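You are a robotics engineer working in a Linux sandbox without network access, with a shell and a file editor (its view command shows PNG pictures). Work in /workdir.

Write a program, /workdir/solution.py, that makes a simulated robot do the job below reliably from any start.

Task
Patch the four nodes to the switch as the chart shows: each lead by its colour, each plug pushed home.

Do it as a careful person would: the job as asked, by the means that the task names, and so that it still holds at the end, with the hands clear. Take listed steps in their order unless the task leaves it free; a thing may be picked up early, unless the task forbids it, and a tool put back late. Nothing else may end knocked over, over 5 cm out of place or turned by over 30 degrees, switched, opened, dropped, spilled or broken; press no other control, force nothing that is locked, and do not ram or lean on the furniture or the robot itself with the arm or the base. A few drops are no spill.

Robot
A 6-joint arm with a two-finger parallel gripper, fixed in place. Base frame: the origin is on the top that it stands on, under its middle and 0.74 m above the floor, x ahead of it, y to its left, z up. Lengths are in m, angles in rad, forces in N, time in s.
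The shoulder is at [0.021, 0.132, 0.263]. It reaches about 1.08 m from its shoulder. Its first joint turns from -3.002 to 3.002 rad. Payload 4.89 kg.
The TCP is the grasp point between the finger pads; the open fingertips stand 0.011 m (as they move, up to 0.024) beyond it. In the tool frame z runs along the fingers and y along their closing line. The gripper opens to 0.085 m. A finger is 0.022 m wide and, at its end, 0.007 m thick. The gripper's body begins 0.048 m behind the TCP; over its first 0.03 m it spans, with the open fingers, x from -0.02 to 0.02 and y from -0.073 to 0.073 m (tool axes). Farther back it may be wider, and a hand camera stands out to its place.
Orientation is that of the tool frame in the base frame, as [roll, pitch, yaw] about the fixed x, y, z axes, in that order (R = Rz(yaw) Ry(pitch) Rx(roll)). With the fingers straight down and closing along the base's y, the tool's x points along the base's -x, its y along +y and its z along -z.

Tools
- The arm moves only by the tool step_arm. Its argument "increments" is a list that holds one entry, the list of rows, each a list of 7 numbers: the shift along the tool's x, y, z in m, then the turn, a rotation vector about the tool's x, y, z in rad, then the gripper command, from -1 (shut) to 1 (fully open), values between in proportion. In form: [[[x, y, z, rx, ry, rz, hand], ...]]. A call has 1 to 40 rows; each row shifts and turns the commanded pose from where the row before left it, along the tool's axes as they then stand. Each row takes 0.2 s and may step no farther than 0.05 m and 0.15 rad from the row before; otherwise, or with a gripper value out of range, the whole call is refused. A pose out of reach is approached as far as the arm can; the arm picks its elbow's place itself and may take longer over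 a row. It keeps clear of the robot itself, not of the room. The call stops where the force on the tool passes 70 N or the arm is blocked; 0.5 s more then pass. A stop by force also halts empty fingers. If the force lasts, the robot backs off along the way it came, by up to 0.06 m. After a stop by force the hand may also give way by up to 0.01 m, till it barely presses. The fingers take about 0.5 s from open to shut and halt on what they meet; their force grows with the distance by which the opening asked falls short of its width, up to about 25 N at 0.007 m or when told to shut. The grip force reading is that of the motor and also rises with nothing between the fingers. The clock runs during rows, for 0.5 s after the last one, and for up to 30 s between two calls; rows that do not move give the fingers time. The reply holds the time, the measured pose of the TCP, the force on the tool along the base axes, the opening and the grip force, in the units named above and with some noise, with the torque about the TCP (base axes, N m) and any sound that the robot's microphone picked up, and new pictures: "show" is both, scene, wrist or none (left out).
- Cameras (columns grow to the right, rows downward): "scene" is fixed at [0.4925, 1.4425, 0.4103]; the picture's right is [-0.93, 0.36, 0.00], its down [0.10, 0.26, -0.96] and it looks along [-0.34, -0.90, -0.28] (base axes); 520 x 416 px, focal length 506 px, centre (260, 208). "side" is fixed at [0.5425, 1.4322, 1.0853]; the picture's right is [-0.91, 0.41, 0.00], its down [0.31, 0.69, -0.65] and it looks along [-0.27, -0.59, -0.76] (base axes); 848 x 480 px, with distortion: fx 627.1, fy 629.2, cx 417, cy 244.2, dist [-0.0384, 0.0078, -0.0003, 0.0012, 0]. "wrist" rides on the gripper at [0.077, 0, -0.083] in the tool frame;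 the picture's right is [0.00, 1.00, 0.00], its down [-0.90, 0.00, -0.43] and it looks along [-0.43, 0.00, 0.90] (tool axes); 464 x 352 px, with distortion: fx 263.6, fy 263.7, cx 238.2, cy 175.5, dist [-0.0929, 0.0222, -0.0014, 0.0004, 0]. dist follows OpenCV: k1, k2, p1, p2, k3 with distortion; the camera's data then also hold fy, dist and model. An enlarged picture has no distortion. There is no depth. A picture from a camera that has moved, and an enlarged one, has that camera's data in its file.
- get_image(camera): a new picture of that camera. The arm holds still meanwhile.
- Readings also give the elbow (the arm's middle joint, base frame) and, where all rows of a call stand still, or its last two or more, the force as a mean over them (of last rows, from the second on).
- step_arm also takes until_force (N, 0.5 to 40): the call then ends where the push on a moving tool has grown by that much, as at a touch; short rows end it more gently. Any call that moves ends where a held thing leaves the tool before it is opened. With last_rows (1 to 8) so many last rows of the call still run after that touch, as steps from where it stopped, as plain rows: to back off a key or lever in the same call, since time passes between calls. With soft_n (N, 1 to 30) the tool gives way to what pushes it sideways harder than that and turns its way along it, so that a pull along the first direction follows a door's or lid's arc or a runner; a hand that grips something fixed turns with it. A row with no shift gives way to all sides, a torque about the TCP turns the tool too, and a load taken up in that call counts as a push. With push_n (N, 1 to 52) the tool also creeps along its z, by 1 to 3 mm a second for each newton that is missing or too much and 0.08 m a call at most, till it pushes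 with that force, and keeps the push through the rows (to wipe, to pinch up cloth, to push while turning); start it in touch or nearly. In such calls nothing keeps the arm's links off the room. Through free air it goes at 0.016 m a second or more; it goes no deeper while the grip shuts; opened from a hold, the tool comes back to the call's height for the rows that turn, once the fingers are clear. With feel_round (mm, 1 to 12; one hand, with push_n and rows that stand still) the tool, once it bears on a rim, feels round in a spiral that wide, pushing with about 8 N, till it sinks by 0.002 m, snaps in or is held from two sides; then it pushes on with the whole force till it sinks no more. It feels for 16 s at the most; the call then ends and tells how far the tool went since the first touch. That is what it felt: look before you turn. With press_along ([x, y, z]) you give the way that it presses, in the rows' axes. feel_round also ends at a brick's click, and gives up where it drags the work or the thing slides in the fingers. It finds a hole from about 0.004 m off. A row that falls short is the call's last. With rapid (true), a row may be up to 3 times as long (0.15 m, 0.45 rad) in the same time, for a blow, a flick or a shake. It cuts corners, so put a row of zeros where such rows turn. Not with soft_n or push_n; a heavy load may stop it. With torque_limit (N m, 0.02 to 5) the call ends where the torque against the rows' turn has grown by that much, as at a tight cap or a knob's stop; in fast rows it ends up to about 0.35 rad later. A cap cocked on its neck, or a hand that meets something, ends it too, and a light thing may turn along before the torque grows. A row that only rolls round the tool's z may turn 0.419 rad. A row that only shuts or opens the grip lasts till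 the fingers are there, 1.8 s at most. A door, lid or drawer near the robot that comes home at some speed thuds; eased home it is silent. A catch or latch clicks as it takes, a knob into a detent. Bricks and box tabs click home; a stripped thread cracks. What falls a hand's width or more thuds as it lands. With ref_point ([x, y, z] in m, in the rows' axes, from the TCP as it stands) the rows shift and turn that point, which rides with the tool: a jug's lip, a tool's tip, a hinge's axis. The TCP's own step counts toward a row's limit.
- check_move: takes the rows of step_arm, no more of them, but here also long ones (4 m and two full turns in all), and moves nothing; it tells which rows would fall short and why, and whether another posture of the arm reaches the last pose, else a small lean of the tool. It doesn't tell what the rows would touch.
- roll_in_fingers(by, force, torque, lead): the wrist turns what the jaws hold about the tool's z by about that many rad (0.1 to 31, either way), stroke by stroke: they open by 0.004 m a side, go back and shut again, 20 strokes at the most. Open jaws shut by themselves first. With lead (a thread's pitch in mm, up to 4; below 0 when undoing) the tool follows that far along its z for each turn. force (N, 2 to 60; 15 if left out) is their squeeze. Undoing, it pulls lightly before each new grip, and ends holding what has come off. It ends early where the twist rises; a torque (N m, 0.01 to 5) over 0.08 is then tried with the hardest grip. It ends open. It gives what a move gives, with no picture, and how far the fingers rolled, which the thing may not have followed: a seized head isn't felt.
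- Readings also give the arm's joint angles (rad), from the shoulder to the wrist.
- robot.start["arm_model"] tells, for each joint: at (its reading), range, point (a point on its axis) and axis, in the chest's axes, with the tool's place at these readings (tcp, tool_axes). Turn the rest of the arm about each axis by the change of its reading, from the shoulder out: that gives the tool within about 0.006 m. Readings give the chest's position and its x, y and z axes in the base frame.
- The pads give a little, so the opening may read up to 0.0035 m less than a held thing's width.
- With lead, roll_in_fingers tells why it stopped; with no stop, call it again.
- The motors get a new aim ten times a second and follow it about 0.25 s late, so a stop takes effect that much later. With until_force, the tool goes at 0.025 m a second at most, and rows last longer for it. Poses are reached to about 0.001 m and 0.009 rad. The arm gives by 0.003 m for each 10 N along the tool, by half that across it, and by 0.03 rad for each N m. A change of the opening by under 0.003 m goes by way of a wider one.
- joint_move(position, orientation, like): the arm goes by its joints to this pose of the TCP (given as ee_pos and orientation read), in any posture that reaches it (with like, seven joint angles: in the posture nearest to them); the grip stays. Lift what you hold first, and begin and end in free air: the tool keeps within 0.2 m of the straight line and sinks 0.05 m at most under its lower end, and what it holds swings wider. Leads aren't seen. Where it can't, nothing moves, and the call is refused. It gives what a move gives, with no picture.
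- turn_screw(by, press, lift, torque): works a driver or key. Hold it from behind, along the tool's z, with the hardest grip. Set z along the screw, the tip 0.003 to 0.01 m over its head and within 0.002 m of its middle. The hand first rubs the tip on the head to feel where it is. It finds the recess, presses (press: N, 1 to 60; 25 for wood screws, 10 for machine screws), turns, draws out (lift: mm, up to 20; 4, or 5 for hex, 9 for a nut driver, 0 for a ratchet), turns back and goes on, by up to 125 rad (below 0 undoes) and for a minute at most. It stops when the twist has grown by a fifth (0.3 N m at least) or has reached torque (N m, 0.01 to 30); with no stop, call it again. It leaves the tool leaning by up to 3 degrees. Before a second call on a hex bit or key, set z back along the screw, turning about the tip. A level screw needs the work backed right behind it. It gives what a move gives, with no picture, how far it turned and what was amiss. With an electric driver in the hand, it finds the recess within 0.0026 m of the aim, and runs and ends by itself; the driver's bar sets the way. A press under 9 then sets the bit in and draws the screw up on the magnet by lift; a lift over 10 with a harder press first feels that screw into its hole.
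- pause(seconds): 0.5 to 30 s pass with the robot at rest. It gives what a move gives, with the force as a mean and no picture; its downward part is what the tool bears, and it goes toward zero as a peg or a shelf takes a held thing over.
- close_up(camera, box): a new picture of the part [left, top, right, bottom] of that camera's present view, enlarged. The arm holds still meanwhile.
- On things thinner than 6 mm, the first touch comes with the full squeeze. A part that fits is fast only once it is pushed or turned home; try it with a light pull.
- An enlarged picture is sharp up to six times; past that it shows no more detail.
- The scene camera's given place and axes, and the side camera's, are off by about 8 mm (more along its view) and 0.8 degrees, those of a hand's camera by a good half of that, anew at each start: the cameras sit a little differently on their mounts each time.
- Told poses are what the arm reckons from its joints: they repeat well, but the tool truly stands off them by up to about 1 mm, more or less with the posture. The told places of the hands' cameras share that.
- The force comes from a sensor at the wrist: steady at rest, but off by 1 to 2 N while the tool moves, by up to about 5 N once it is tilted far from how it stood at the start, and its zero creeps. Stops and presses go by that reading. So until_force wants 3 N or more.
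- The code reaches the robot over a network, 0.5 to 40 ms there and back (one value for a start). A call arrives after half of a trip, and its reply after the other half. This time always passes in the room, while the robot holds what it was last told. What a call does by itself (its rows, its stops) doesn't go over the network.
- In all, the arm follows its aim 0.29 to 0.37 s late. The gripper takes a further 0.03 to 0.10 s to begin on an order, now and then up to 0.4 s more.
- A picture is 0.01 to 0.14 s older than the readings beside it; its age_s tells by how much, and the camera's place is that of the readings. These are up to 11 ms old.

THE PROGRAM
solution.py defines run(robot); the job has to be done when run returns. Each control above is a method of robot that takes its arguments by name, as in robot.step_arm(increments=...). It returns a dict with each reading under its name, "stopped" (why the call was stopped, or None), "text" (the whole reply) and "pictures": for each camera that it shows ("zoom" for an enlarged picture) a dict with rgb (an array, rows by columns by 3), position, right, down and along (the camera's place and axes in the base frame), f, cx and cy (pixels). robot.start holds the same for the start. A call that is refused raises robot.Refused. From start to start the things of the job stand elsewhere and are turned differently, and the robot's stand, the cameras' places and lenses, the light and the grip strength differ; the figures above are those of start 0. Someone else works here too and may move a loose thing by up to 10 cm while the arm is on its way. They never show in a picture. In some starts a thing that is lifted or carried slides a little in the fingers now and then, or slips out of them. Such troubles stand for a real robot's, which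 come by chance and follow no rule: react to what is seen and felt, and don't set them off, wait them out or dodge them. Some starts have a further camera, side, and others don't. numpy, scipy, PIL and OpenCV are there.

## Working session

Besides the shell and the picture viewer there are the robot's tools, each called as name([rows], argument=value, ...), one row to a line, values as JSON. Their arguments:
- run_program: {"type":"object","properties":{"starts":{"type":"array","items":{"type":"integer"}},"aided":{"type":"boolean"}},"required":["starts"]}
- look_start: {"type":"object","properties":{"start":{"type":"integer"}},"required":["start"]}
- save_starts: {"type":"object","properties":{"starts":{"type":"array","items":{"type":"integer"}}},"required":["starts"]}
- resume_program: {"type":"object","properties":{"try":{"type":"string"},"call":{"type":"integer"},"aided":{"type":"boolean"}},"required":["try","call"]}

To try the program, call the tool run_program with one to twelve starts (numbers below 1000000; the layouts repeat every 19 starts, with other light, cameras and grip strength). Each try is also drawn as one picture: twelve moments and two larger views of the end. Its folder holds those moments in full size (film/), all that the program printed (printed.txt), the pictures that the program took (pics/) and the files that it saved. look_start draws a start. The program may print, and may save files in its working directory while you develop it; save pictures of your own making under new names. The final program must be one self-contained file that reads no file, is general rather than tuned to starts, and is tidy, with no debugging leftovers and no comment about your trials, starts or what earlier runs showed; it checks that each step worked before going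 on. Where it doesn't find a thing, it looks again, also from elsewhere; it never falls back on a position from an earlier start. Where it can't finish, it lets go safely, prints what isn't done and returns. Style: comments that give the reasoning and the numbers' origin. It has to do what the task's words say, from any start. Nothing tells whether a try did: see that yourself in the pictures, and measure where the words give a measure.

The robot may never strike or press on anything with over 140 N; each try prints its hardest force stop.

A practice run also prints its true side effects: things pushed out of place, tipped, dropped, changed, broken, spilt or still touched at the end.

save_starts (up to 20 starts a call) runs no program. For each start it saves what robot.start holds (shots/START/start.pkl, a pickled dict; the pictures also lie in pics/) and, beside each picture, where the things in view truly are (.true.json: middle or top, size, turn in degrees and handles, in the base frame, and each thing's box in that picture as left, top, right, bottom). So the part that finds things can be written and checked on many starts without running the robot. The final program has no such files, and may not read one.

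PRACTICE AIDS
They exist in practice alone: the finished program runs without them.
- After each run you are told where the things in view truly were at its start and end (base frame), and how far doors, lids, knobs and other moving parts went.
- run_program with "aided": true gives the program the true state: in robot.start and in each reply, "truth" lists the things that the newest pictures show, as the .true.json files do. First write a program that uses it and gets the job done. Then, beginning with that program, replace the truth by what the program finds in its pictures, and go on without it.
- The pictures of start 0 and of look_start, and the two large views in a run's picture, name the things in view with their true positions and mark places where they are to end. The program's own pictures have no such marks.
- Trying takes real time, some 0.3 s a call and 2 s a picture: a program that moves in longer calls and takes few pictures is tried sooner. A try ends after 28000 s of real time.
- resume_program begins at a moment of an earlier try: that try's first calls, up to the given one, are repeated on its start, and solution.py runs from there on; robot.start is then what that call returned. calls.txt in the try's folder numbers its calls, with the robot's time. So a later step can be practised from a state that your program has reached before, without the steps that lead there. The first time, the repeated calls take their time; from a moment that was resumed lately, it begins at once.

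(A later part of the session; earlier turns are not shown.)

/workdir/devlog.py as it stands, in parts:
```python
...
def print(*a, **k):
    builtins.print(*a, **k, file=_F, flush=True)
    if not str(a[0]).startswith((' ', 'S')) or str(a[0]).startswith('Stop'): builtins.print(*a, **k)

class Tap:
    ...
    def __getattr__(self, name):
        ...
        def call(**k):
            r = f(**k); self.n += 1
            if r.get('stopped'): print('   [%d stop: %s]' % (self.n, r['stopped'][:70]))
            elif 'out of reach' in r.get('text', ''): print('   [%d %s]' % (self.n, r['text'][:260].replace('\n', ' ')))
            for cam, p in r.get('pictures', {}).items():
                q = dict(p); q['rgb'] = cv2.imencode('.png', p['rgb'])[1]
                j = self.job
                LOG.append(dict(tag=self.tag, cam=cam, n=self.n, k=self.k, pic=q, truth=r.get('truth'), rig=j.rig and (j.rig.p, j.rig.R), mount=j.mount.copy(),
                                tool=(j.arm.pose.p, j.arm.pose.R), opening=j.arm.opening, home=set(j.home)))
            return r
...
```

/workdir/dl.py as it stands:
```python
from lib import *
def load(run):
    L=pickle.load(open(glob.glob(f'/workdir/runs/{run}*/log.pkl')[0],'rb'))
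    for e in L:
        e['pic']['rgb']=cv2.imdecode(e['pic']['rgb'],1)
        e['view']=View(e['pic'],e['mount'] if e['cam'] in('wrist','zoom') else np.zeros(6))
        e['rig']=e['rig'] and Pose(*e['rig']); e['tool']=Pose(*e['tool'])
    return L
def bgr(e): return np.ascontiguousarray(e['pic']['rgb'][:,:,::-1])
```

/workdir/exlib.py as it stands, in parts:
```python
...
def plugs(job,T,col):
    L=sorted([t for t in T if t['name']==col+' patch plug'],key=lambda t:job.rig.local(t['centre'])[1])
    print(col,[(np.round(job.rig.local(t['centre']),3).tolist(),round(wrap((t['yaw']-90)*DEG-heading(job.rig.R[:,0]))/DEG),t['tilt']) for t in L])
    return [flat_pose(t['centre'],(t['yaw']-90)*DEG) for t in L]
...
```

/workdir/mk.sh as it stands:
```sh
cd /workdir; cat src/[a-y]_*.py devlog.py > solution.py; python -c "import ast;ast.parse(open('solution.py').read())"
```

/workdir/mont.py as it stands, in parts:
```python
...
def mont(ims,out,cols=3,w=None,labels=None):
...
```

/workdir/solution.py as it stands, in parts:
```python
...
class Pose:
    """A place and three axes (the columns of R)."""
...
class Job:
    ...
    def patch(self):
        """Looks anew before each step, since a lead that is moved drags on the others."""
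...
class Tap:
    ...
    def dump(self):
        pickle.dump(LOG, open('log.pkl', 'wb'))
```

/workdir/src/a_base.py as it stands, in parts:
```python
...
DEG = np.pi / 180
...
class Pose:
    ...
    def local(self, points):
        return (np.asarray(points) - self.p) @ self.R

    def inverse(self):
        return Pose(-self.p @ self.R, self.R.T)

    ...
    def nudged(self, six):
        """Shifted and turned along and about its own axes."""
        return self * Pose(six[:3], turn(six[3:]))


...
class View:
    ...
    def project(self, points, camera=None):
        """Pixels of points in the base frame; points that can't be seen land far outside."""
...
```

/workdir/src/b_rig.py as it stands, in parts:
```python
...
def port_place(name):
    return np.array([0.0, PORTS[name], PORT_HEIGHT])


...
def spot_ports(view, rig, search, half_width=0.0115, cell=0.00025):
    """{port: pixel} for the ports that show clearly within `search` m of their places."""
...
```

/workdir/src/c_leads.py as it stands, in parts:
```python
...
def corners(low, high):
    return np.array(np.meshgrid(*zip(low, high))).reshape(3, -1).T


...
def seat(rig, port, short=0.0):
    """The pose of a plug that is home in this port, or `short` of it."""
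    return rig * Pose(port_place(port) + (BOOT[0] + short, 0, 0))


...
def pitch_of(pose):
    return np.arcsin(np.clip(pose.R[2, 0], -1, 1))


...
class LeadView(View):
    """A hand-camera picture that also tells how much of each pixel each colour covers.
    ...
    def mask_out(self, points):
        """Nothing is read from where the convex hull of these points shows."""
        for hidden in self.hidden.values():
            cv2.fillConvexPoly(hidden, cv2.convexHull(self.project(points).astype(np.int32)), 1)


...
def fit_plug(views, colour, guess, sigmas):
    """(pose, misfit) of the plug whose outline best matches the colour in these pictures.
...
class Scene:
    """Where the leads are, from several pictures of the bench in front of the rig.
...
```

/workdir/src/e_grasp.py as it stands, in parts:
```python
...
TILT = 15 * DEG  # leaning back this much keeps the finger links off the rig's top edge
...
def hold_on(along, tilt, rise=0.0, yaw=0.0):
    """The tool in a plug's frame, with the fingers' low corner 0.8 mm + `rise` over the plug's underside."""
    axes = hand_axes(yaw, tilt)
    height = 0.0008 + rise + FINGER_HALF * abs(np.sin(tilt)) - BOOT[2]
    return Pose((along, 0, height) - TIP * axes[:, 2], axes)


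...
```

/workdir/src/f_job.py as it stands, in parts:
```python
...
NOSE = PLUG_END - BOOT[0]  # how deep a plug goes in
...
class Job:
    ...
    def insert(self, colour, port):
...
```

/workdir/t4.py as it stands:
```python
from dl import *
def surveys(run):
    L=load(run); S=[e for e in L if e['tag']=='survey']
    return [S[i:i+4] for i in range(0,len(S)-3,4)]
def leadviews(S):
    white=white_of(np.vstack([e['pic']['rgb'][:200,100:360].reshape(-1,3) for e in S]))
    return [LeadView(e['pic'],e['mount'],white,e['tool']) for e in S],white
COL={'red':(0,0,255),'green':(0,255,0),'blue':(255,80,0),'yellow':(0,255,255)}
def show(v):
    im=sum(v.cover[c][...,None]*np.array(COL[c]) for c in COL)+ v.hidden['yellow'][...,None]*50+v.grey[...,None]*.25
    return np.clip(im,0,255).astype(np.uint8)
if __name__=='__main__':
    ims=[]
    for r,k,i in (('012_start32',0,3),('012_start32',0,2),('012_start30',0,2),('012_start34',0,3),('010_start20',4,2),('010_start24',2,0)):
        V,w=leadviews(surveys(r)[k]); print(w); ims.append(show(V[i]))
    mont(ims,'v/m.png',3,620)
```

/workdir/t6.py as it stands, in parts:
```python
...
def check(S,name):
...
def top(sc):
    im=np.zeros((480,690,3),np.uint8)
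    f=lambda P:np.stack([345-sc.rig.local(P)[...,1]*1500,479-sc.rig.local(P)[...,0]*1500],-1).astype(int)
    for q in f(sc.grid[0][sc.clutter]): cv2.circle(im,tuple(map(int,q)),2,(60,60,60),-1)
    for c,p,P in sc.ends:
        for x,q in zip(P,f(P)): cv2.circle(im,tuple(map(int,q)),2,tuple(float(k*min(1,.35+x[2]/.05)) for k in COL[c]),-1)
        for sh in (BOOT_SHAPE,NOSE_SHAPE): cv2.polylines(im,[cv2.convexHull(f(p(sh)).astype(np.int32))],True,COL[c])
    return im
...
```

```bash
cd /workdir && cut -c1-190 runs/016_start30/details.txt; python - <<'E'
import sys; sys.path.insert(0,'/workdir')
from t4 import *
L=load('016_start30'); ims=[]
for e in L:
    if e['cam']=='zoom' and e['tag'] in('hover4','hoverC'): ims.append(bgr(e))
    if e['cam']=='zoom' and e['tag']=='above':
        T=[t for t in e['truth'] if 'plug' in t['name']]; v=e['view']
        t=min(T,key=lambda t:np.linalg.norm(v.project(np.array(t['centre']))-v.size/2))
        if 'yellow' in t['name']: ims.append(bgr(e)); print(e['n'],t)
mont(ims,'v/m.png',3,460)
E
```

```text
S0 #27  r(110,60,6,-5°) r(108,18,6,-2°) y(142,117,10,-8°) y(153,151,6,-33°) g(144,-140,6,-0°) g(145,-96,6,-2°) b(70,-79,6,-6°) b(75,-36,6,-7°)
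  lay red [190.   52.5   6. ] 0.8 False
  above [-0.8  0.1  0. ] 0 0 0.023 True  cost 0.0 grip 0.0147 [-0.4 -0.   0.7]
  heights [290, 290]S1 #47  r(189,19,6,-5°) r(192,53,6,4°) y(141,118,6,-7°) y(153,151,6,-33°) g(144,-140,6,-0°) g(145,-96,6,-2°) b(70,-79,6,-7°) b(75,-36,6,-7°)
  first blue D [70. 89. 70.] 2:3 2:4 2:6 2:8 2:8 2:12 D:-0 D:-1 D:0 D:-0 D:5 D:4
  above [-0.5  0.3  0. ] 0 2 0.031 True  cost 0.0 grip 0.0143 [-0.  -0.1  1. ]
  heights [290, 290]  rig 34/ [-0.3 -0.2 -0.4 -0.2]  hover D [-4.  -1.2 -2.4] -6.9 0.205 across 0.6
  push 14/-0 12/3 10/5 8/5 7/5 7/6 6/8 6/9 5/12 3/12 1/10 True [ 0.9  0.7 -0.7] pull -4.9 0.3
S2 #90 D r(193,53,6,4°) r(190,19,6,-5°) y(140,119,6,-8°) y(154,151,6,-32°) g(145,-97,6,-1°) g(144,-140,6,-0°) b(122,14,6,64°)
  above [-0.3  0.1  0. ] 0 2 0.035 True  cost 0.7 grip 0.0143 [-0.5  0.3  0.5]
  rig ABC/ [ 0.2  0.3 -0.1  0.3]  hover 2 [-2.2 -1.  -1.2] -1.4 0.013 across 0.5
  push 13/-0 10/1 8/4 7/4 6/4 5/6 5/7 4/10 3/12 1/10 -0/10 True [-0.2  0.4 -0. ] pull -5.2 0.3
S3 #132 2D r(192,52,6,4°) r(190,18,6,-5°) y(140,117,10,-10°) y(155,148,6,-30°) g(144,-141,6,-1°) g(145,-97,6,-1°)
  first red A [130. -89.  70.] 3:4 3:4 3:7 3:8 3:10 3:11 A:1 A:3 A:-0 A:1 A:0 A:-0
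  above [-0.8  0.   0. ] 0 0 0.022 True  cost 0.0 grip 0.0143 [-0.3 -0.1 -0.1]
  heights [290, 290]  rig 1/ [-0.5 -0.1 -0.3 -0.1]  hover A [-1.8 -1.1 -1.5] -4.6 0.005 across 0.0
  push 14/0 12/1 9/4 9/5 7/4 6/7 5/9 4/11 4/12 1/10 True [ 0.8 -0.1 -0.5] pull -5.4 0.3
S4 #172 A2D r(173,-9,6,-89°) y(140,118,6,-8°) y(155,148,6,-30°) g(145,-97,6,-1°) g(144,-141,6,-0°)
  above [-2.3 -0.6  0. ] 0 8 0.029 True  cost 0.0 grip 0.0143 [ 0.3 -0.2  0.5]
  rig BC/ [0.3 0.1 0.4 0.1]  hover 3 [-0.4 -1.1  1.2] -0.7 0.008 across 1.1
  push 13/0 11/1 8/3 5/4 5/6 4/8 3/11 2/13 -1/10 True [-0.5 -0.2 -0.1] pull -6.2 0.2
S5 #212 A32D y(140,117,10,-9°) y(155,148,6,-30°) g(144,-141,6,-0°) g(145,-97,6,-1°)
  first yellow 4 [100.  80.  70.] 4:4 4:4 4:1 4:4 4:1 4:5 C:10 C:8 C:7 C:8 C:4 C:6
  above [2.5 0.  2.6] 0 -15 0.161 False  cost 0.5 grip 0.0123 [-0.1 -0.4 -0.2]
  roll [190.  107.5   6. ]
  heights [240, 290]the yellow plug lay on its side; looking again
S6 #230 A32D y(197,93,6,-4°) y(194,120,6,15°) g(144,-141,6,-0°) g(145,-97,6,-2°)
  first green 1 [ 100. -105.   70.] B:9 B:7 B:6 B:6 B:3 B:4 1:3 1:-0 1:0 1:-1 1:0 1:0
  above [-0.8  0.3  0. ] 0 1 0.029 True  cost 0.3 grip 0.0143 [-0.4 -0.3  0.7]
  heights [290, 290]  rig 4C/ [-0.  0.  0.  0.]  hover 1 [-1.7 -1.1 -1.2] -8.2 0.013 across 0.0
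  push 14/0 11/0 8/3 6/3 4/8 3/10 3/13 1/13 -0/11 True [-0.   0.7  0.4] pull -5.3 0.3
S7 #270 A312D y(194,119,6,14°) y(197,92,6,-4°) g(124,-185,6,72°)
  above [0.2 0.7 0. ] 0 -2 0.041 True  cost 2.0 grip 0.0147 [-0.3  0.6 -0.1]
  hover B [-3.  -1.6 -1.6] -3.3 0.024 across 0.7
  push 15/0 12/2 9/4 9/5 6/4 6/6 5/8 4/10 3/13 1/10 -1/10 True [-0.5 -0.5 -0.5] pull -4.8 0.4
S8 #311 A3B12D y(194,119,6,14°) y(197,92,6,-4°)
  first yellow 4 [130.  80.  70.] 4:9 4:9 4:6 4:9 4:6 4:9
  above [-1.3 -0.1  0. ] 1 -1 0.064 True  cost 5.1 grip 0.0147 [0.1 0.1 1.4]
  heights [290, 290]  hover 4 [-3.4 -1.4 -2.1] -4.2 0.006 across 0.4
  push 13/0 11/2 8/4 7/4 7/6 6/8 5/10 4/13 2/9 1/10 True [ 0.5 -0.1 -0.1] pull -5.0 0.4
S9 #351 A34B12D y(157,77,6,34°)
  above [-1.4 -0.2  0. ] 0 1 0.071 True  cost 0.0 grip 0.0143 [-0.1  0.2  0.3]
  hover C [-0.3 -0.9  0.6] -2.7 0.007 across 0.6
  push 14/0 11/1 9/3 6/4 6/4 5/6 4/7 4/9 3/12 -0/9 True [-0.2  0.  -1.3] pull -6.9 0.3
S10 #392 A34CB12D 
All four leads are patched and latched.
216 {'name': 'yellow patch plug', 'centre': [0.222, 0.859, 0.009], 'size': [0.014, 0.012, 0.048], 'yaw': -8.0, 'tilt': 83, 'foot_top_z': [-0.001, 0.019]}
315 {'name': 'yellow patch plug', 'centre': [0.28, 0.834, 0.006], 'size': [0.014, 0.012, 0.048], 'yaw': 88.0, 'tilt': 90, 'foot_top_z': [0.0, 0.013]}
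355 {'name': 'yellow patch plug', 'centre': [0.24, 0.817, 0.007], 'size': [0.014, 0.012, 0.048], 'yaw': 126.0, 'tilt': 90, 'foot_top_z': [0.0, 0.014]}
```

View /workdir/v/m.png

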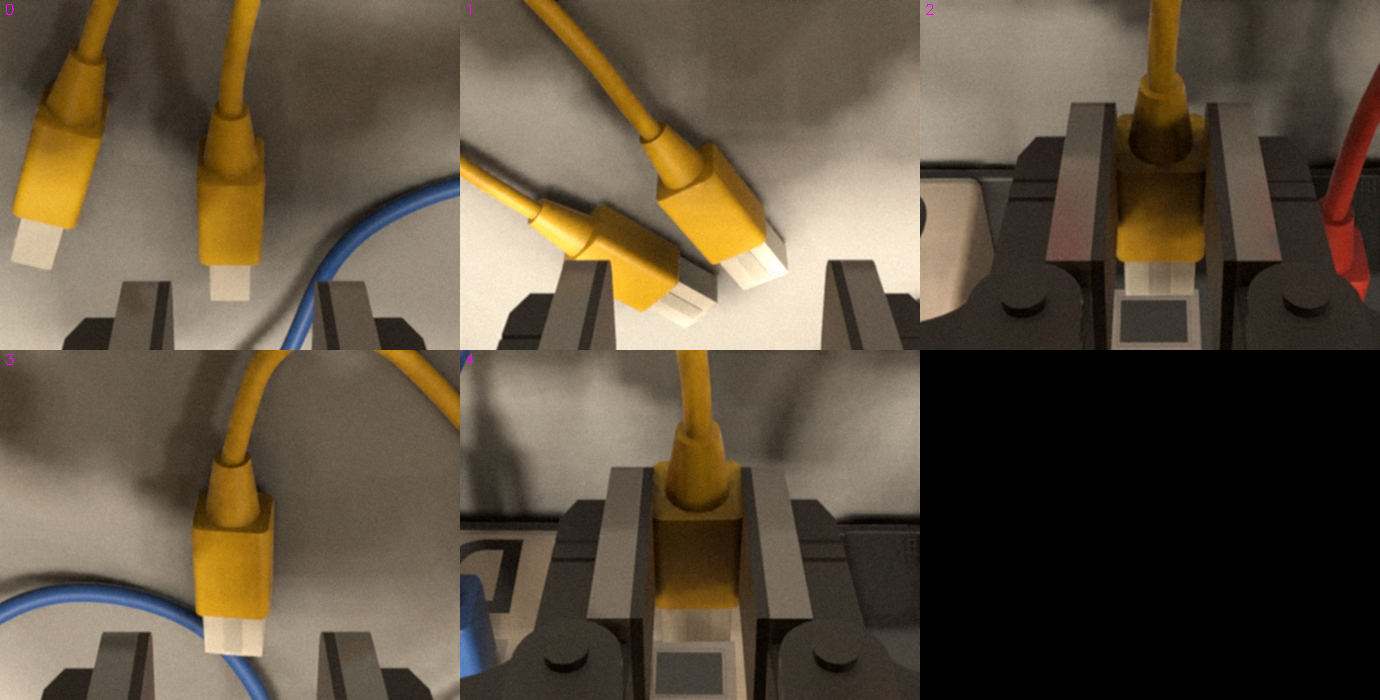

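```bash
cd /workdir && cat > resume.py <<'E'


# ---- development only: picks up the state of a logged run
def run(robot):
    global ROLL
    ROLL = @ROLL@
    robot = Tap(robot); job = Job(robot); robot.job = job
    job.rig = Pose(@RIG@); job.mount = np.array(@MOUNT@); job.home = set(@HOME@); job.scene = 0
    job.wanted = dict(zip('A3B1C4D2', ['red'] * 2 + ['green'] * 2 + ['yellow'] * 2 + ['blue'] * 2))
    try:
        @EXTRA@
        job.patch()
    except Trouble as t: print('Stopped:', t)
    finally: robot.dump()
    print('home', sorted(job.home))
E
cat > mkres.py <<'E'
import sys,pickle,glob,os
run,n=sys.argv[1],int(sys.argv[2]); L=pickle.load(open(glob.glob(f'/workdir/runs/{run}*/log.pkl')[0],'rb'))
e=[e for e in L if e['n']<=n][-1]
s=open('/workdir/resume.py').read().replace('@RIG@',f"{e['rig'][0].tolist()}, {e['rig'][1].tolist()}").replace('@MOUNT@',str(e['mount'].tolist())).replace('@HOME@',repr(sorted(e['home'])))
s=s.replace('@ROLL@',os.environ.get('ROLL','1')).replace('@EXTRA@',os.environ.get('EXTRA','pass'))
os.system('sh /workdir/mk.sh'); open('/workdir/solution.py','a').write(s)
E
ROLL=-1 python mkres.py 016_start30 212
```

```text
(no output)
```

resume_program(try="016_start30", call=212, aided=true)

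```text
start 30: the program ran to its end; ended at 928 s after 321 calls; force stops 0; side effects: none; picture: runs/017_start30/film.png
truly, at the start (base frame, m): red patch lead middle [0.284, 0.778, 0.003]; red patch plug middle [0.193, 0.758, 0.006], turned 90.0 degrees; red patch plug middle [0.193, 0.801, 0.006], turned 87.0 degrees; green patch lead middle [0.323, 0.622, 0.003]; green patch plug middle [0.231, 0.602, 0.006], turned 90.0 degrees; green patch plug middle [0.232, 0.645, 0.006], turned 90.0 degrees; yellow patch lead middle [0.312, 0.845, 0.019]; yellow patch plug middle [0.224, 0.858, 0.009], turned -7.0 degrees; yellow patch plug middle [0.235, 0.892, 0.007], turned 151.0 degrees; blue patch lead middle [0.25, 0.676, 0.003]; blue patch plug middle [0.157, 0.661, 0.006], turned 84.0 degrees; blue patch plug middle [0.161, 0.704, 0.006], turned 84.0 degrees
truly, at the end (base frame, m): red patch lead middle [0.174, 0.673, 0.035]; red patch plug middle [0.1, 0.59, 0.042], turned 94.0 degrees; red patch plug middle [0.097, 0.753, 0.042], turned 89.0 degrees; green patch lead middle [0.188, 0.664, 0.029]; green patch plug middle [0.099, 0.635, 0.042], turned 91.0 degrees; green patch plug middle [0.098, 0.693, 0.042], turned 91.0 degrees; yellow patch lead middle [0.18, 0.814, 0.027]; yellow patch plug middle [0.097, 0.783, 0.042], turned -88.0 degrees; yellow patch plug middle [0.095, 0.841, 0.042], turned -89.0 degrees; blue patch lead middle [0.175, 0.808, 0.023]; blue patch plug middle [0.097, 0.724, 0.042], turned 93.0 degrees; blue patch plug middle [0.094, 0.887, 0.042], turned 90.0 degrees; patch rig middle [0.035, 0.737, 0.04], turned 91.0 degrees; yellow node module middle [0.176, 0.955, 0.031], turned 90.0 degrees; green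 node module middle [0.081, 0.955, 0.031], turned 90.0 degrees; patch chart middle [-0.108, 0.742, 0.13], turned 88.0 degrees
the yellow plug lay on its side; looking again
the fingers didn't close on the yellow lead as they should; looking again
the fingers didn't close on the yellow lead as they should; looking again
the fingers didn't close on the yellow lead as they should; looking again
the fingers didn't close on the yellow lead as they should; looking again
the fingers didn't close on the yellow lead as they should; looking again
home ['1', '2', '3', '4', 'A', 'B', 'C', 'D']
```

```bash
cd /workdir; cut -c1-190 runs/017_start30/details.txt
```

```text
S0 #8 A32D y(140,117,9,-10°) y(155,148,6,-30°) g(144,-141,6,-0°) g(145,-97,6,-1°)
  first yellow 4 [100.  80.  70.] 4:4 4:4 4:1 4:4 4:1 4:5 C:10 C:8 C:8 C:8 C:5 C:7
  above [ 2.2 -0.1  2.7] 0 -14 0.155 False  cost 0.5 grip 0.0123 [ 0.  -0.4  0.5]
  roll [ 240.  -152.5    6. ]
  heights [240, 115]the yellow plug lay on its side; looking again
  skip 0.1 0.17 0.19 a pose is out of reach
S1 #32 A32D y(243,-159,6,19°) y(272,-76,6,-56°) g(145,-97,6,-2°) g(144,-140,6,-1°)
  first green 1 [ 100. -105.   70.] 1:3 1:-0 1:0 1:-1 1:0 1:0 B:9 B:7 B:6 B:6 B:3 B:4
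  above [-1.1  0.4  0. ] 0 1 0.031 True  cost 0.3 grip 0.0147 [-0.   0.2  0.2]
  heights [290, 290]  rig 4C/ [ 0.2 -0.3 -0.2 -0.3]  hover 1 [ 0.8 -1.1 -1.5] -3.9 0.017 across 1.7
  push 13/-0 11/2 9/4 7/4 7/4 6/6 5/8 4/11 3/13 1/10 True [0.7 0.  0.7] pull -6.5 0.4
  skip 0.1 0.17 0.19 a pose is out of reach
S2 #79 A312D y(242,-158,6,19°) y(272,-76,6,-56°) g(124,-187,6,72°)
  above [0.4 0.3 0. ] 0 -2 0.039 True  cost 2.0 grip 0.0147 [-0.1  0.4  0. ]
  hover B [-3.4 -1.2 -0.9] -2.6 0.014 across 1.4
  push 13/-0 10/1 8/3 6/3 4/7 3/9 3/11 1/11 -1/10 True [-1.2  0.1  0.5] pull -5.3 0.3
  skip 0.1 0.17 0.19 a pose is out of reach
S3 #120 A3B12D y(242,-158,6,19°) y(272,-76,6,-56°)
  first yellow C [130.  68.  70.] 4:8 4:9 4:6 4:9 4:6 4:9 C:8 C:7 C:5 C:6 C:2 C:4
  above [-1.8 -0.2  0. ] 0 0 0.035 True  cost 0.0 grip 0.0143 [-0.1 -0.5  0.8]
  heights [290, 290]  hover C [-3.4 -1.2 -1.7] -6.8 0.006 across 0.8
  push 13/0 10/1 9/4 8/5 6/4 5/7 4/9 4/10 3/12 2/14 -0/13 True [-0.  -0.1  0.9] pull -4.7 0.2
  rig lost [ 2.2 -1.3  0. ]
S4 #163 A3CB12D y(163,-21,6,113°)
  lay yellow [60. 53.  6.] 0.9 False
  above [0.7 0.2 0. ] 0 0 0.079 True  cost 0.9 grip 0.0147 [-0.1 -0.4  1.2]
  heights [70, 70]  rig lost [ 2.2 -1.3  0. ]
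S5 #185 A3CB12D y(53,25,6,42°)
  above [-4.  -0.7  0. ] -3 0 0.349 True  cost 1.0 grip 0.0192 [-0.5  0.7  0.5]
the fingers didn't close on the yellow lead as they should; looking again
  rig lost [ 2.2 -1.3  0. ]
S6 #204 A3CB12D y(53,23,6,44°)
  above [-3.9 -0.6  0. ] -2 0 0.32 True  cost 1.0 grip 0.0192 [0.  0.9 0.6]
the fingers didn't close on the yellow lead as they should; looking again
  rig lost [ 2.2 -1.3  0. ]
S7 #223 A3CB12D y(53,22,6,44°)
  above [-4.3 -0.6  0. ] -2 0 0.339 True  cost 1.0 grip 0.0192 [-0.6  0.9  0.8]
the fingers didn't close on the yellow lead as they should; looking again
  rig lost [ 2.2 -1.3  0. ]
S8 #242 A3CB12D y(54,21,6,45°)
  above [-4.6 -0.5  0. ] -2 0 0.341 True  cost 1.7 grip 0.0192 [-0.5  0.8  0.5]
the fingers didn't close on the yellow lead as they should; looking again
  rig lost [ 2.2 -1.3  0. ]
S9 #261 A3CB12D y(54,19,6,46°)
  above [-4.1 -0.4  0. ] -2 1 0.338 True  cost 3.4 grip 0.0192 [-0.1  0.7  0.5]
the fingers didn't close on the yellow lead as they should; looking again
  rig lost [ 2.2 -1.3  0. ]
S10 #280 A3CB12D y(54,18,6,47°)
  above [-5.  -0.7  0. ] -2 0 0.327 True  cost 4.5 grip 0.0147 [0.1 0.9 1.6]
  hover 4 [-0.8 -0.7  1.7] -1.2 0.032 across 1.9
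  push 14/1 12/3 9/5 8/4 7/6 7/9 6/11 6/12 3/10 True [2.7 0.7 1.4] pull -6.6 0.3
S11 #321 A34CB12D 
home ['1', '2', '3', '4', 'A', 'B', 'C', 'D']
```

```bash
cd /workdir && python - <<'E'
import sys; sys.path.insert(0,'/workdir')
from t6 import *
L=load('017_start30'); ims=[]
Z=[e for e in L if e['cam']=='zoom']
print([(e['n'],e['tag']) for e in Z])
ims=[bgr(e) for e in Z if e['tag']=='above' and e['k'] in (4,5,6)]
S=[e for e in L if e['k']==5 and e['tag']=='survey'][:4]
sc=check(S,'5'); ims+=[bgr(S[1]),bgr(S[3]),top(sc)[120:,100:580]]
mont(ims,'v/m.png',3,520)
E
```

```text
[(12, 'above'), (36, 'above'), (44, 'hover1'), (83, 'above'), (91, 'hoverB'), (124, 'above'), (132, 'hoverC'), (167, 'above'), (189, 'above'), (208, 'above'), (227, 'above'), (246, 'above'), (265, 'above'), (284, 'above'), (292, 'hover4')]
5 1.8s {'A': 'r', '3': 'r', 'C': 'y', 'B': 'g', '1': 'g', '2': 'b', 'D': 'b'} 8 y[-1.0 -0.1 -3.5] y-179 p0
     y0.78/0.17/1.30
```

View /workdir/v/m.png

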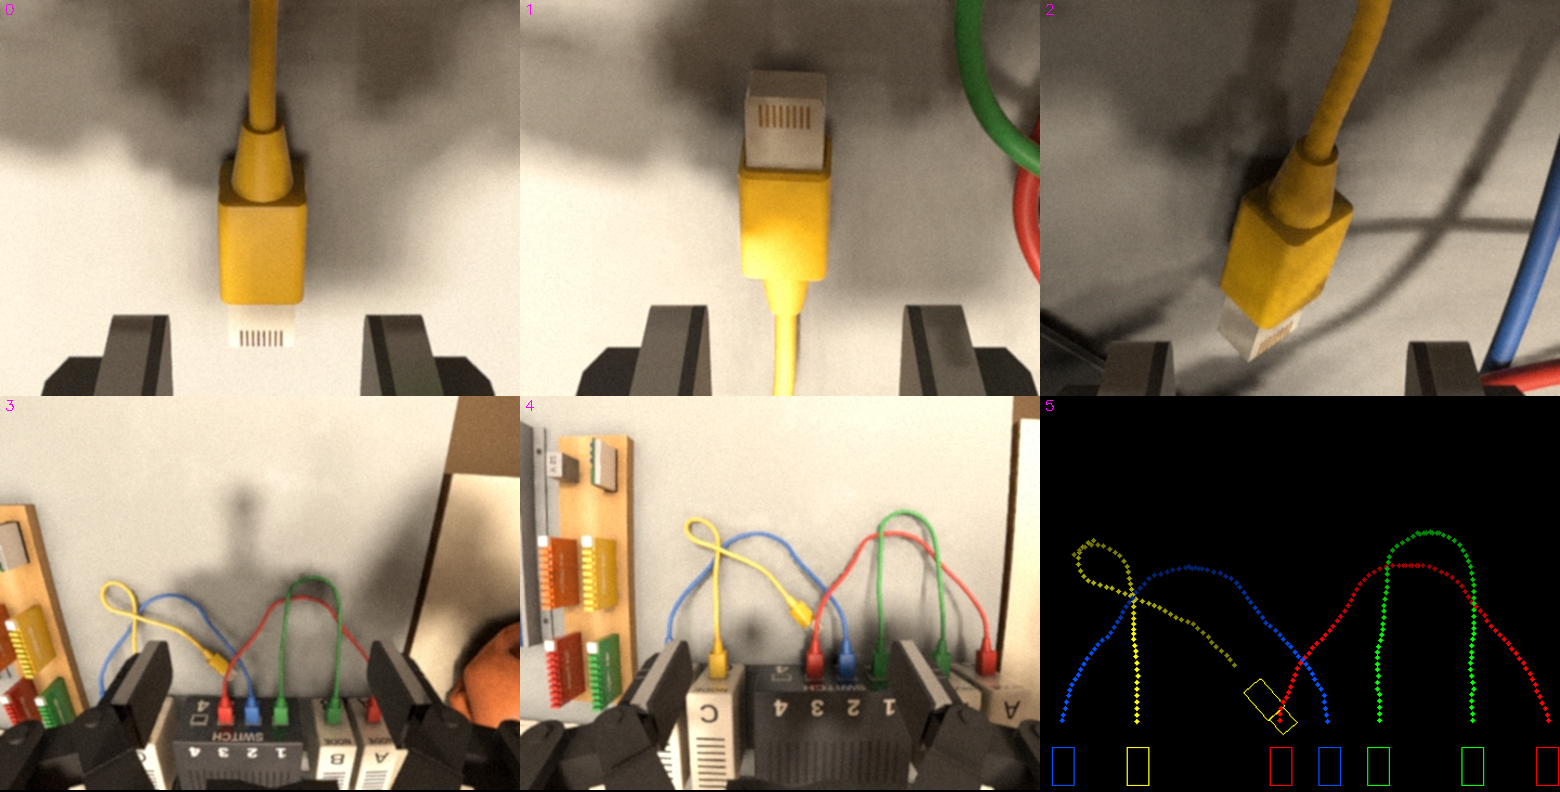

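```bash
cd /workdir && sed -i 's/home=set(j.home)))/home=set(j.home), hold=j.hold and (j.hold.p, j.hold.R), white=j.white))/' devlog.py && cat > t12.py <<'E'
from t6 import *
WANT=dict(zip('A3B1C4D2',['red']*2+['green']*2+['yellow']*2+['blue']*2))
D=[]
for run in ('013_start20','015_start21','015_start24','016_start30'):
    L=load(run); V,w=leadviews([e for e in L if e['tag']=='survey'][:4])
    for e in L:
        if e['tag'][:5]=='hover' and e['cam']=='zoom':
            port=e['tag'][5]; g=e['tool']*hold_on(.003,TILT).inverse(); s=seat(e['rig'],port,NOSE+.02)
            if np.linalg.norm(g.p-s.p)<.0016 and abs(pitch_of(g))<.03: D.append((e,w,port,g))
print(len(D))
SIDES=[((-0.016, 0.0052, -0.006), (0.013, 0.012, 0.006)), ((-0.016, -0.012, -0.006), (0.013, -0.0052, 0.006))]
def ev(name,masks,sig,prep=None,slack=8,verbose=False):
    R=[]
    for e,w,port,g in D:
        v=LeadView(e['pic'],e['mount'],w,slack=slack)
        if prep: prep(v,WANT[port],g)
        for lo,hi in masks: v.mask_out(g(corners(lo,hi)))
        p,m=fit_plug([v],WANT[port],g,sig); sh=g.local(p.p); si=g.local(v.camera.p); si/=np.linalg.norm(si)
        R.append([sh@si*1000,(sh[2]*si[0]-sh[0]*si[2])*1000,(pitch_of(p)-pitch_of(g))/DEG,m])
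        if verbose: print(port,np.round(R[-1],2))
    R=np.array(R); ok=R[:,3]<.08; print(name,'bad',(~ok).sum(),'mean',R[ok].mean(0).round(2),'sd',R[ok].std(0).round(2),'max',abs(R[ok]-R[ok].mean(0)).max(0).round(2))
if __name__=='__main__':
    S=(.005,.001,.005,0,.2,0)
    ev('sides',SIDES,S)
    ev('top',SIDES+[((-0.0075,-0.012,0.006),(0.009,0.012,0.006))],S)
    def fill(v,c,g):
        lab=cv2.connectedComponents((v.cover[c]>.5).astype(np.uint8))[1]
        v.cover[c]=cv2.morphologyEx(v.cover[c],cv2.MORPH_CLOSE,np.ones((int(.006/.125*v.focal[0]),1)))
    ev('close',SIDES,S,fill)
    ev('close nomask',[],S,fill)
    ev('close narrow',[((-0.016, 0.0075, -0.006), (0.013, 0.012, 0.006)), ((-0.016, -0.012, -0.006), (0.013, -0.0075, 0.006))],S,fill)
    ev('slack20',SIDES,S,fill,20)
    for e,w,port,g in D[-8:]:
        v=e['view']; print(port,v.project(e['rig'](port_place(port))).round(),v.size,list(spot_ports(v,e['rig'],.004,.0095)),list(spot_ports(v,e['rig'],.004,.008)),end=' | ')
E
python t12.py; cat > t13.py <<'E'
from t6 import *
for run in ('016_start30','017_start30'):
    L=load(run); V,w=leadviews([e for e in L if e['tag']=='survey'][:4])
    for e in L:
        if e['tag']=='above' and e['cam']=='zoom':
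            v=LeadView(e['pic'],e['mount'],w); T=[t for t in e['truth'] if 'plug' in t['name']]
            t=min(T,key=lambda t:np.linalg.norm(v.project(np.array(t['centre']))-v.size/2)); col=t['name'].split()[0]
            if col!='yellow': continue
            S=[x for x in L if x['k']==e['k']-1 and x['tag']=='survey'][:4]; sc=Scene(leadviews(S)[0],S[0]['rig'])
            g=min(sc.plugs[col],key=lambda p:np.linalg.norm(p.p-t['centre'])); out=[]
            for r in (0,45,-45,90):
                g2=g.nudged([0,0,0,r*DEG,0,0]); g2.p[2]=max(g.p[2],e['rig'].p[2]+.006*abs(np.cos(r*DEG))+.007*abs(np.sin(r*DEG)))
                p,m=fit_plug([v],col,g2,(.003,.001,.001,.3,.08,.1)); out.append('%d→%.0f %.3f'%(r,np.arctan2(p.R[2,1],p.R[2,2])/DEG,m))
            print(e['n'],t['centre'][2],round(g.p[2],4),out)
E
python t13.py
```

```text
19
sides bad 4 mean [ 0.3   0.31 -1.76  0.01] sd [1.29 0.42 1.34 0.  ] max [2.9  0.68 2.72 0.01]
top bad 4 mean [ 0.38  0.31 -1.75  0.01] sd [1.28 0.42 1.35 0.  ] max [2.83 0.68 2.75 0.01]
close bad 5 mean [-1.62  0.43 -2.39  0.02] sd [1.67 0.43 1.26 0.02] max [3.17 0.69 2.56 0.05]
close nomask bad 17 mean [-5.02  0.4  -3.97  0.05] sd [0.69 0.15 0.21 0.01] max [0.69 0.15 0.21 0.01]
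close narrow bad 7 mean [-2.41  0.36 -2.37  0.03] sd [1.51 0.39 1.61 0.02] max [3.96 0.71 4.01 0.05]
slack20 bad 5 mean [-1.29  0.44 -2.27  0.02] sd [1.27 0.43 1.14 0.02] max [2.31 0.7  2.57 0.05]
D [223. 326.] [464 354] [] [] | 4 [230. 327.] [464 354] [] [] | C [229. 328.] [464 354] [] [] | 1 [226. 328.] [464 354] [] [] | D [231. 326.] [464 354] [] [] | A [233. 327.] [464 354] [] [] | 3 [229. 326.] [464 354] [] [] | C [231. 327.] [464 354] [] [] | 216 0.009 0.0101 ['0→0 0.160', '45→90 0.019', '-45→-90 0.019', '90→90 0.019']
315 0.006 0.0065 ['0→3 0.045', '45→69 0.195', '-45→3 0.046', '90→87 0.122']
355 0.007 0.0065 ['0→-5 0.041', '45→74 0.216', '-45→-76 0.176', '90→87 0.078']
12 0.009 0.0099 ['0→2 0.153', '45→88 0.051', '-45→-89 0.032', '90→91 0.032']
124 0.006 0.0065 ['0→0 0.035', '45→74 0.138', '-45→-75 0.119', '90→90 0.049']
167 0.007 0.0065 ['0→4 0.029', '45→46 0.136', '-45→-53 0.142', '90→110 0.174']
189 0.01 0.0065 ['0→44 0.042', '45→44 0.042', '-45→-39 0.169', '90→140 0.170']
208 0.01 0.0065 ['0→42 0.061', '45→42 0.062', '-45→-40 0.181', '90→133 0.193']
227 0.01 0.0065 ['0→41 0.044', '45→42 0.043', '-45→-41 0.159', '90→131 0.177']
246 0.01 0.0065 ['0→42 0.037', '45→42 0.037', '-45→-41 0.147', '90→139 0.150']
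265 0.009 0.0065 ['0→37 0.039', '45→37 0.040', '-45→-44 0.142', '90→135 0.148']
284 0.009 0.0065 ['0→37 0.047', '45→37 0.047', '-45→-43 0.133', '90→135 0.137']
```

```bash
cd /workdir; ls; wc -l src/*.py; cat mk.sh; cat src/a_base.py
```

```text
ba0.pkl
ba0.py
dev.py
devlog.py
devx.py
dl.py
ex.py
exlib.py
lib.py
mk.sh
mkres.py
mont.py
old
pics
resume.py
runs
shots
solution.py
src
start0
sv.py
t1.py
t10.py
t11.py
t12.py
t13.py
t2.py
t3.py
t4.py
t5.py
t6.py
t7.py
t8.py
t9.py
v
  245 src/a_base.py
  179 src/b_rig.py
  274 src/c_leads.py
   69 src/d_chart.py
  140 src/e_grasp.py
  504 src/f_job.py
 1411 total
cd /workdir; cat src/[a-y]_*.py devlog.py > solution.py; python -c "import ast;ast.parse(open('solution.py').read())"
"""Patch four nodes to a switch as the chart shows."""
import itertools

import cv2
import numpy as np
from scipy.ndimage import gaussian_filter1d, map_coordinates
from scipy.optimize import least_squares
from scipy.spatial.transform import Rotation

UP = np.array([0.0, 0.0, 1.0])
DEG = np.pi / 180


class Trouble(Exception):
    """A step that didn't work out; the text says which."""


def turn(vector):
    return Rotation.from_rotvec(vector).as_matrix()


def turn_between(a, b):
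    """Rotation vector, in the axes of a, that takes the axes a to the axes b."""
    return Rotation.from_matrix(a.T @ b).as_rotvec()


def wrap(angle):
    return (angle + np.pi) % (2 * np.pi) - np.pi


def heading(vector):
    return np.arctan2(vector[1], vector[0])


class Pose:
    """A place and three axes (the columns of R)."""

    def __init__(self, p=(0, 0, 0), R=np.eye(3)):
        self.p, self.R = np.array(p, float), np.array(R, float)

    def __call__(self, points):
        return np.asarray(points) @ self.R.T + self.p

    def __mul__(self, other):
        return Pose(self(other.p), self.R @ other.R)

    def local(self, points):
        return (np.asarray(points) - self.p) @ self.R

    def inverse(self):
        return Pose(-self.p @ self.R, self.R.T)

    def shifted(self, by):
        return Pose(self.p + by, self.R)

    def nudged(self, six):
        """Shifted and turned along and about its own axes."""
        return self * Pose(six[:3], turn(six[3:]))


def flat_pose(p, yaw):
    return Pose(p, turn(yaw * UP))


def hand_axes(yaw, tilt):
    """Fingers down with the camera on the side `yaw`, then the wrist leaned that way by `tilt`."""
    return turn(yaw * UP) @ turn([0, tilt, 0]) @ np.diag([1.0, -1.0, -1.0])


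# ---------------------------------------------------------------- the arm

class Arm:
    """Turns goal poses into rows of step_arm, and knows which poses the joints allow."""

    def __init__(self, robot):
        self.robot = robot
        self.model = {k: np.array(v, float) for k, v in robot.start["arm_model"].items()}
        self.chest = Pose(robot.start["chest position"], np.array(robot.start["chest axes"]).T)
        self.reading = robot.start
        self.aim = self.pose  # rows add to the commanded pose, not to the measured one
        self.grip = 1.0

    @property
    def pose(self):
        return Pose(self.reading["ee_pos"], Rotation.from_euler("xyz", self.reading["orientation"]).as_matrix())

    @property
    def joints(self):
        return np.array(self.reading["joint angles"])

    @property
    def force(self):
        return np.array(self.reading.get("mean force", self.reading["wrist_force"]))

    @property
    def opening(self):
        return self.reading["gripper_width"]

    def forward(self, joints):
        """The tool's pose and its Jacobian at these joint angles."""
        m, link, lines = self.model, self.chest, []
        for angle, point, axis in zip(joints - m["at"], m["point"], m["axis"]):
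            lines.append((link(point), link.R @ axis))
            R = cv2.Rodrigues(axis * angle)[0]
            link = link * Pose(point - R @ point, R)
        tool = link * Pose(m["tcp"], m["tool_axes"].T)
        points, axes = np.array(lines).transpose(1, 0, 2)
        return tool, np.hstack([np.cross(axes, tool.p - points), axes]).T

    def solve(self, goal, joints, spare=0.04):
        """Joint angles near `joints` for this pose, `spare` rad clear of their ends; else None."""
        for _ in range(25):
            tool, J = self.forward(joints)
            miss = np.r_[goal.p - tool.p, cv2.Rodrigues(goal.R @ tool.R.T)[0].ravel()]
            if np.abs(miss).max() < 5e-4:
                low, high = self.model["range"].T
                # An elbow bent by under 0.25 rad is too near the stretched arm to move finely.
                inside = (low == high) | ((joints > low + spare) & (joints < high - spare))
                return joints if inside.all() and joints[3] > 0.25 else None
            step = J.T @ np.linalg.solve(J @ J.T + 1e-5 * np.eye(6), miss)
            joints = joints + step * min(1.0, 0.4 / np.abs(step).max())
        return None

    @staticmethod
    def line(start, goal, step, laps=0):
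        """Poses on a straight line; `laps` adds whole turns about the vertical."""
        spin = wrap(heading(goal.R[:, 1]) - heading(start.R[:, 1]))
        rest = turn_between(start.R, turn(-spin * UP) @ goal.R)
        spin += 2 * np.pi * laps
        angle = abs(spin) + np.linalg.norm(rest)
        n = int(max(1, np.ceil(np.linalg.norm(goal.p - start.p) / step), np.ceil(angle / min(0.14, 5 * step))))
        return [Pose(start.p + (goal.p - start.p) * t, turn(spin * t * UP) @ start.R @ turn(rest * t))
                for t in np.arange(1, n + 1) / n]

    def route(self, goals, step=0.045, either_way=True, start=None):
        """(poses, last joint angles) of a path through the goals that the joints allow, or None.

        The last joint has less than one turn, so the hand may have to turn the long way round.
        """
        at, joints = start or (self.aim, self.joints)
        poses = []
        for goal in goals:
            for laps in (0, 1, -1) if either_way else (0,):
                reached = joints
                for pose in self.line(at, goal, 0.12, laps):
                    reached = self.solve(pose, reached)
                    if reached is None:
                        break
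                if reached is not None:
                    poses += self.line(at, goal, step, laps)
                    at, joints = goal, reached
                    break
            else:
                return None
        return poses, joints

    def send(self, poses, rest=1, **options):
        """Runs through the poses, then stands for `rest` rows. False if a call ended early."""
        poses = list(poses)
        poses += [poses[-1] if poses else self.aim] * rest
        for first in range(0, len(poses), 40):
            rows = []
            for pose in poses[first:first + 40]:
                rows.append([*self.aim.local(pose.p), *turn_between(self.aim.R, pose.R), self.grip])
                self.aim = pose
            self.reading = self.robot.step_arm(increments=[np.array(rows).tolist()], **options)
            cut_short = self.reading["stopped"] or "out of reach" in self.reading["text"]
            if cut_short or "push_n" in options:
                self.aim = self.pose
            if cut_short:
                return False
        return True

    def move(self, *goals, step=0.045, either_way=True, **options):
        route = self.route(goals, step, either_way)
        if route is None:
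            raise Trouble("a pose is out of reach")
        return self.send(route[0], **options)

    def shift(self, by, step=0.01, **options):
        return self.send(self.line(self.aim, self.aim.shifted(by), step), **options)

    def settle_at(self, goal, within=0.0003, tries=4):
        """Trims the aim till the measured pose is at the goal; the joints have about 1 mm of play."""
        for _ in range(tries):
            miss, twist = goal.p - self.pose.p, turn_between(self.pose.R, goal.R)
            if np.linalg.norm(miss) < within and np.linalg.norm(twist) < 0.012:
                return
            twist = twist * (np.linalg.norm(twist) > 0.008)
            self.send(self.line(self.aim, Pose(self.aim.p + miss, self.aim.R @ turn(twist)), 0.01))

    def set_opening(self, width):
        """The command runs from -1 to 1 over the gripper's 0.085 m; it takes effect with the next rows."""
        self.grip = float(np.clip(2 * width / 0.085 - 1, -1, 1))

    def open_to(self, width):
        self.set_opening(width)
        self.send([], rest=3)


# ---------------------------------------------------------------- pictures

class View:
    """A picture with its camera. `mount` corrects the told place of the hand camera."""

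    def __init__(self, picture, mount=np.zeros(6)):
        self.rgb = picture["rgb"]
        self.size = np.array(self.rgb.shape[1::-1])
        axes = np.column_stack([picture["right"], picture["down"], picture["along"]])
        self.told = Pose(picture["position"], Rotation.from_matrix(axes).as_matrix())
        self.camera = self.told.nudged(mount)
        self.focal = np.array([picture["f"], picture.get("fy", picture["f"])])
        self.centre = np.array([picture["cx"], picture["cy"]]) - 0.5  # OpenCV counts from a pixel's middle
        self.dist = picture.get("dist")

    def project(self, points, camera=None):
        """Pixels of points in the base frame; points that can't be seen land far outside."""
        c = (camera or self.camera).local(points)
        depth = np.maximum(c[..., 2], 1e-6)
        x, y = np.clip(c[..., 0] / depth, -2, 2), np.clip(c[..., 1] / depth, -2, 2)
        if self.dist is not None:
            k1, k2, p1, p2, k3 = self.dist
            r = x * x + y * y
            gain = 1 + r * (k1 + r * (k2 + r * k3))
            x, y = (x * gain + 2 * p1 * x * y + p2 * (r + 2 * x * x),
                    y * gain + p1 * (r + 2 * y * y) + 2 * p2 * x * y)
        return np.stack([x, y], -1) * self.focal + self.centre

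    def holds(self, pixels, border=0):
        return np.all((pixels >= border) & (pixels <= self.size - 1 - border), axis=-1)

    def sample(self, image, points):
        """The image's values at a 2-D grid of points, 0 outside the picture."""
        pixels = self.project(points).astype(np.float32)
        return cv2.remap(image, pixels[..., 0], pixels[..., 1], cv2.INTER_LINEAR)

    @property
    def grey(self):
        return self.rgb.astype(np.float32).mean(-1)


def plane_grid(pose, xs, ys):
    """Points of the pose's x-y plane; rows follow ys and columns xs."""
    x, y = np.meshgrid(xs, ys)
    return pose(np.stack([x, y, np.zeros_like(x)], -1))
```

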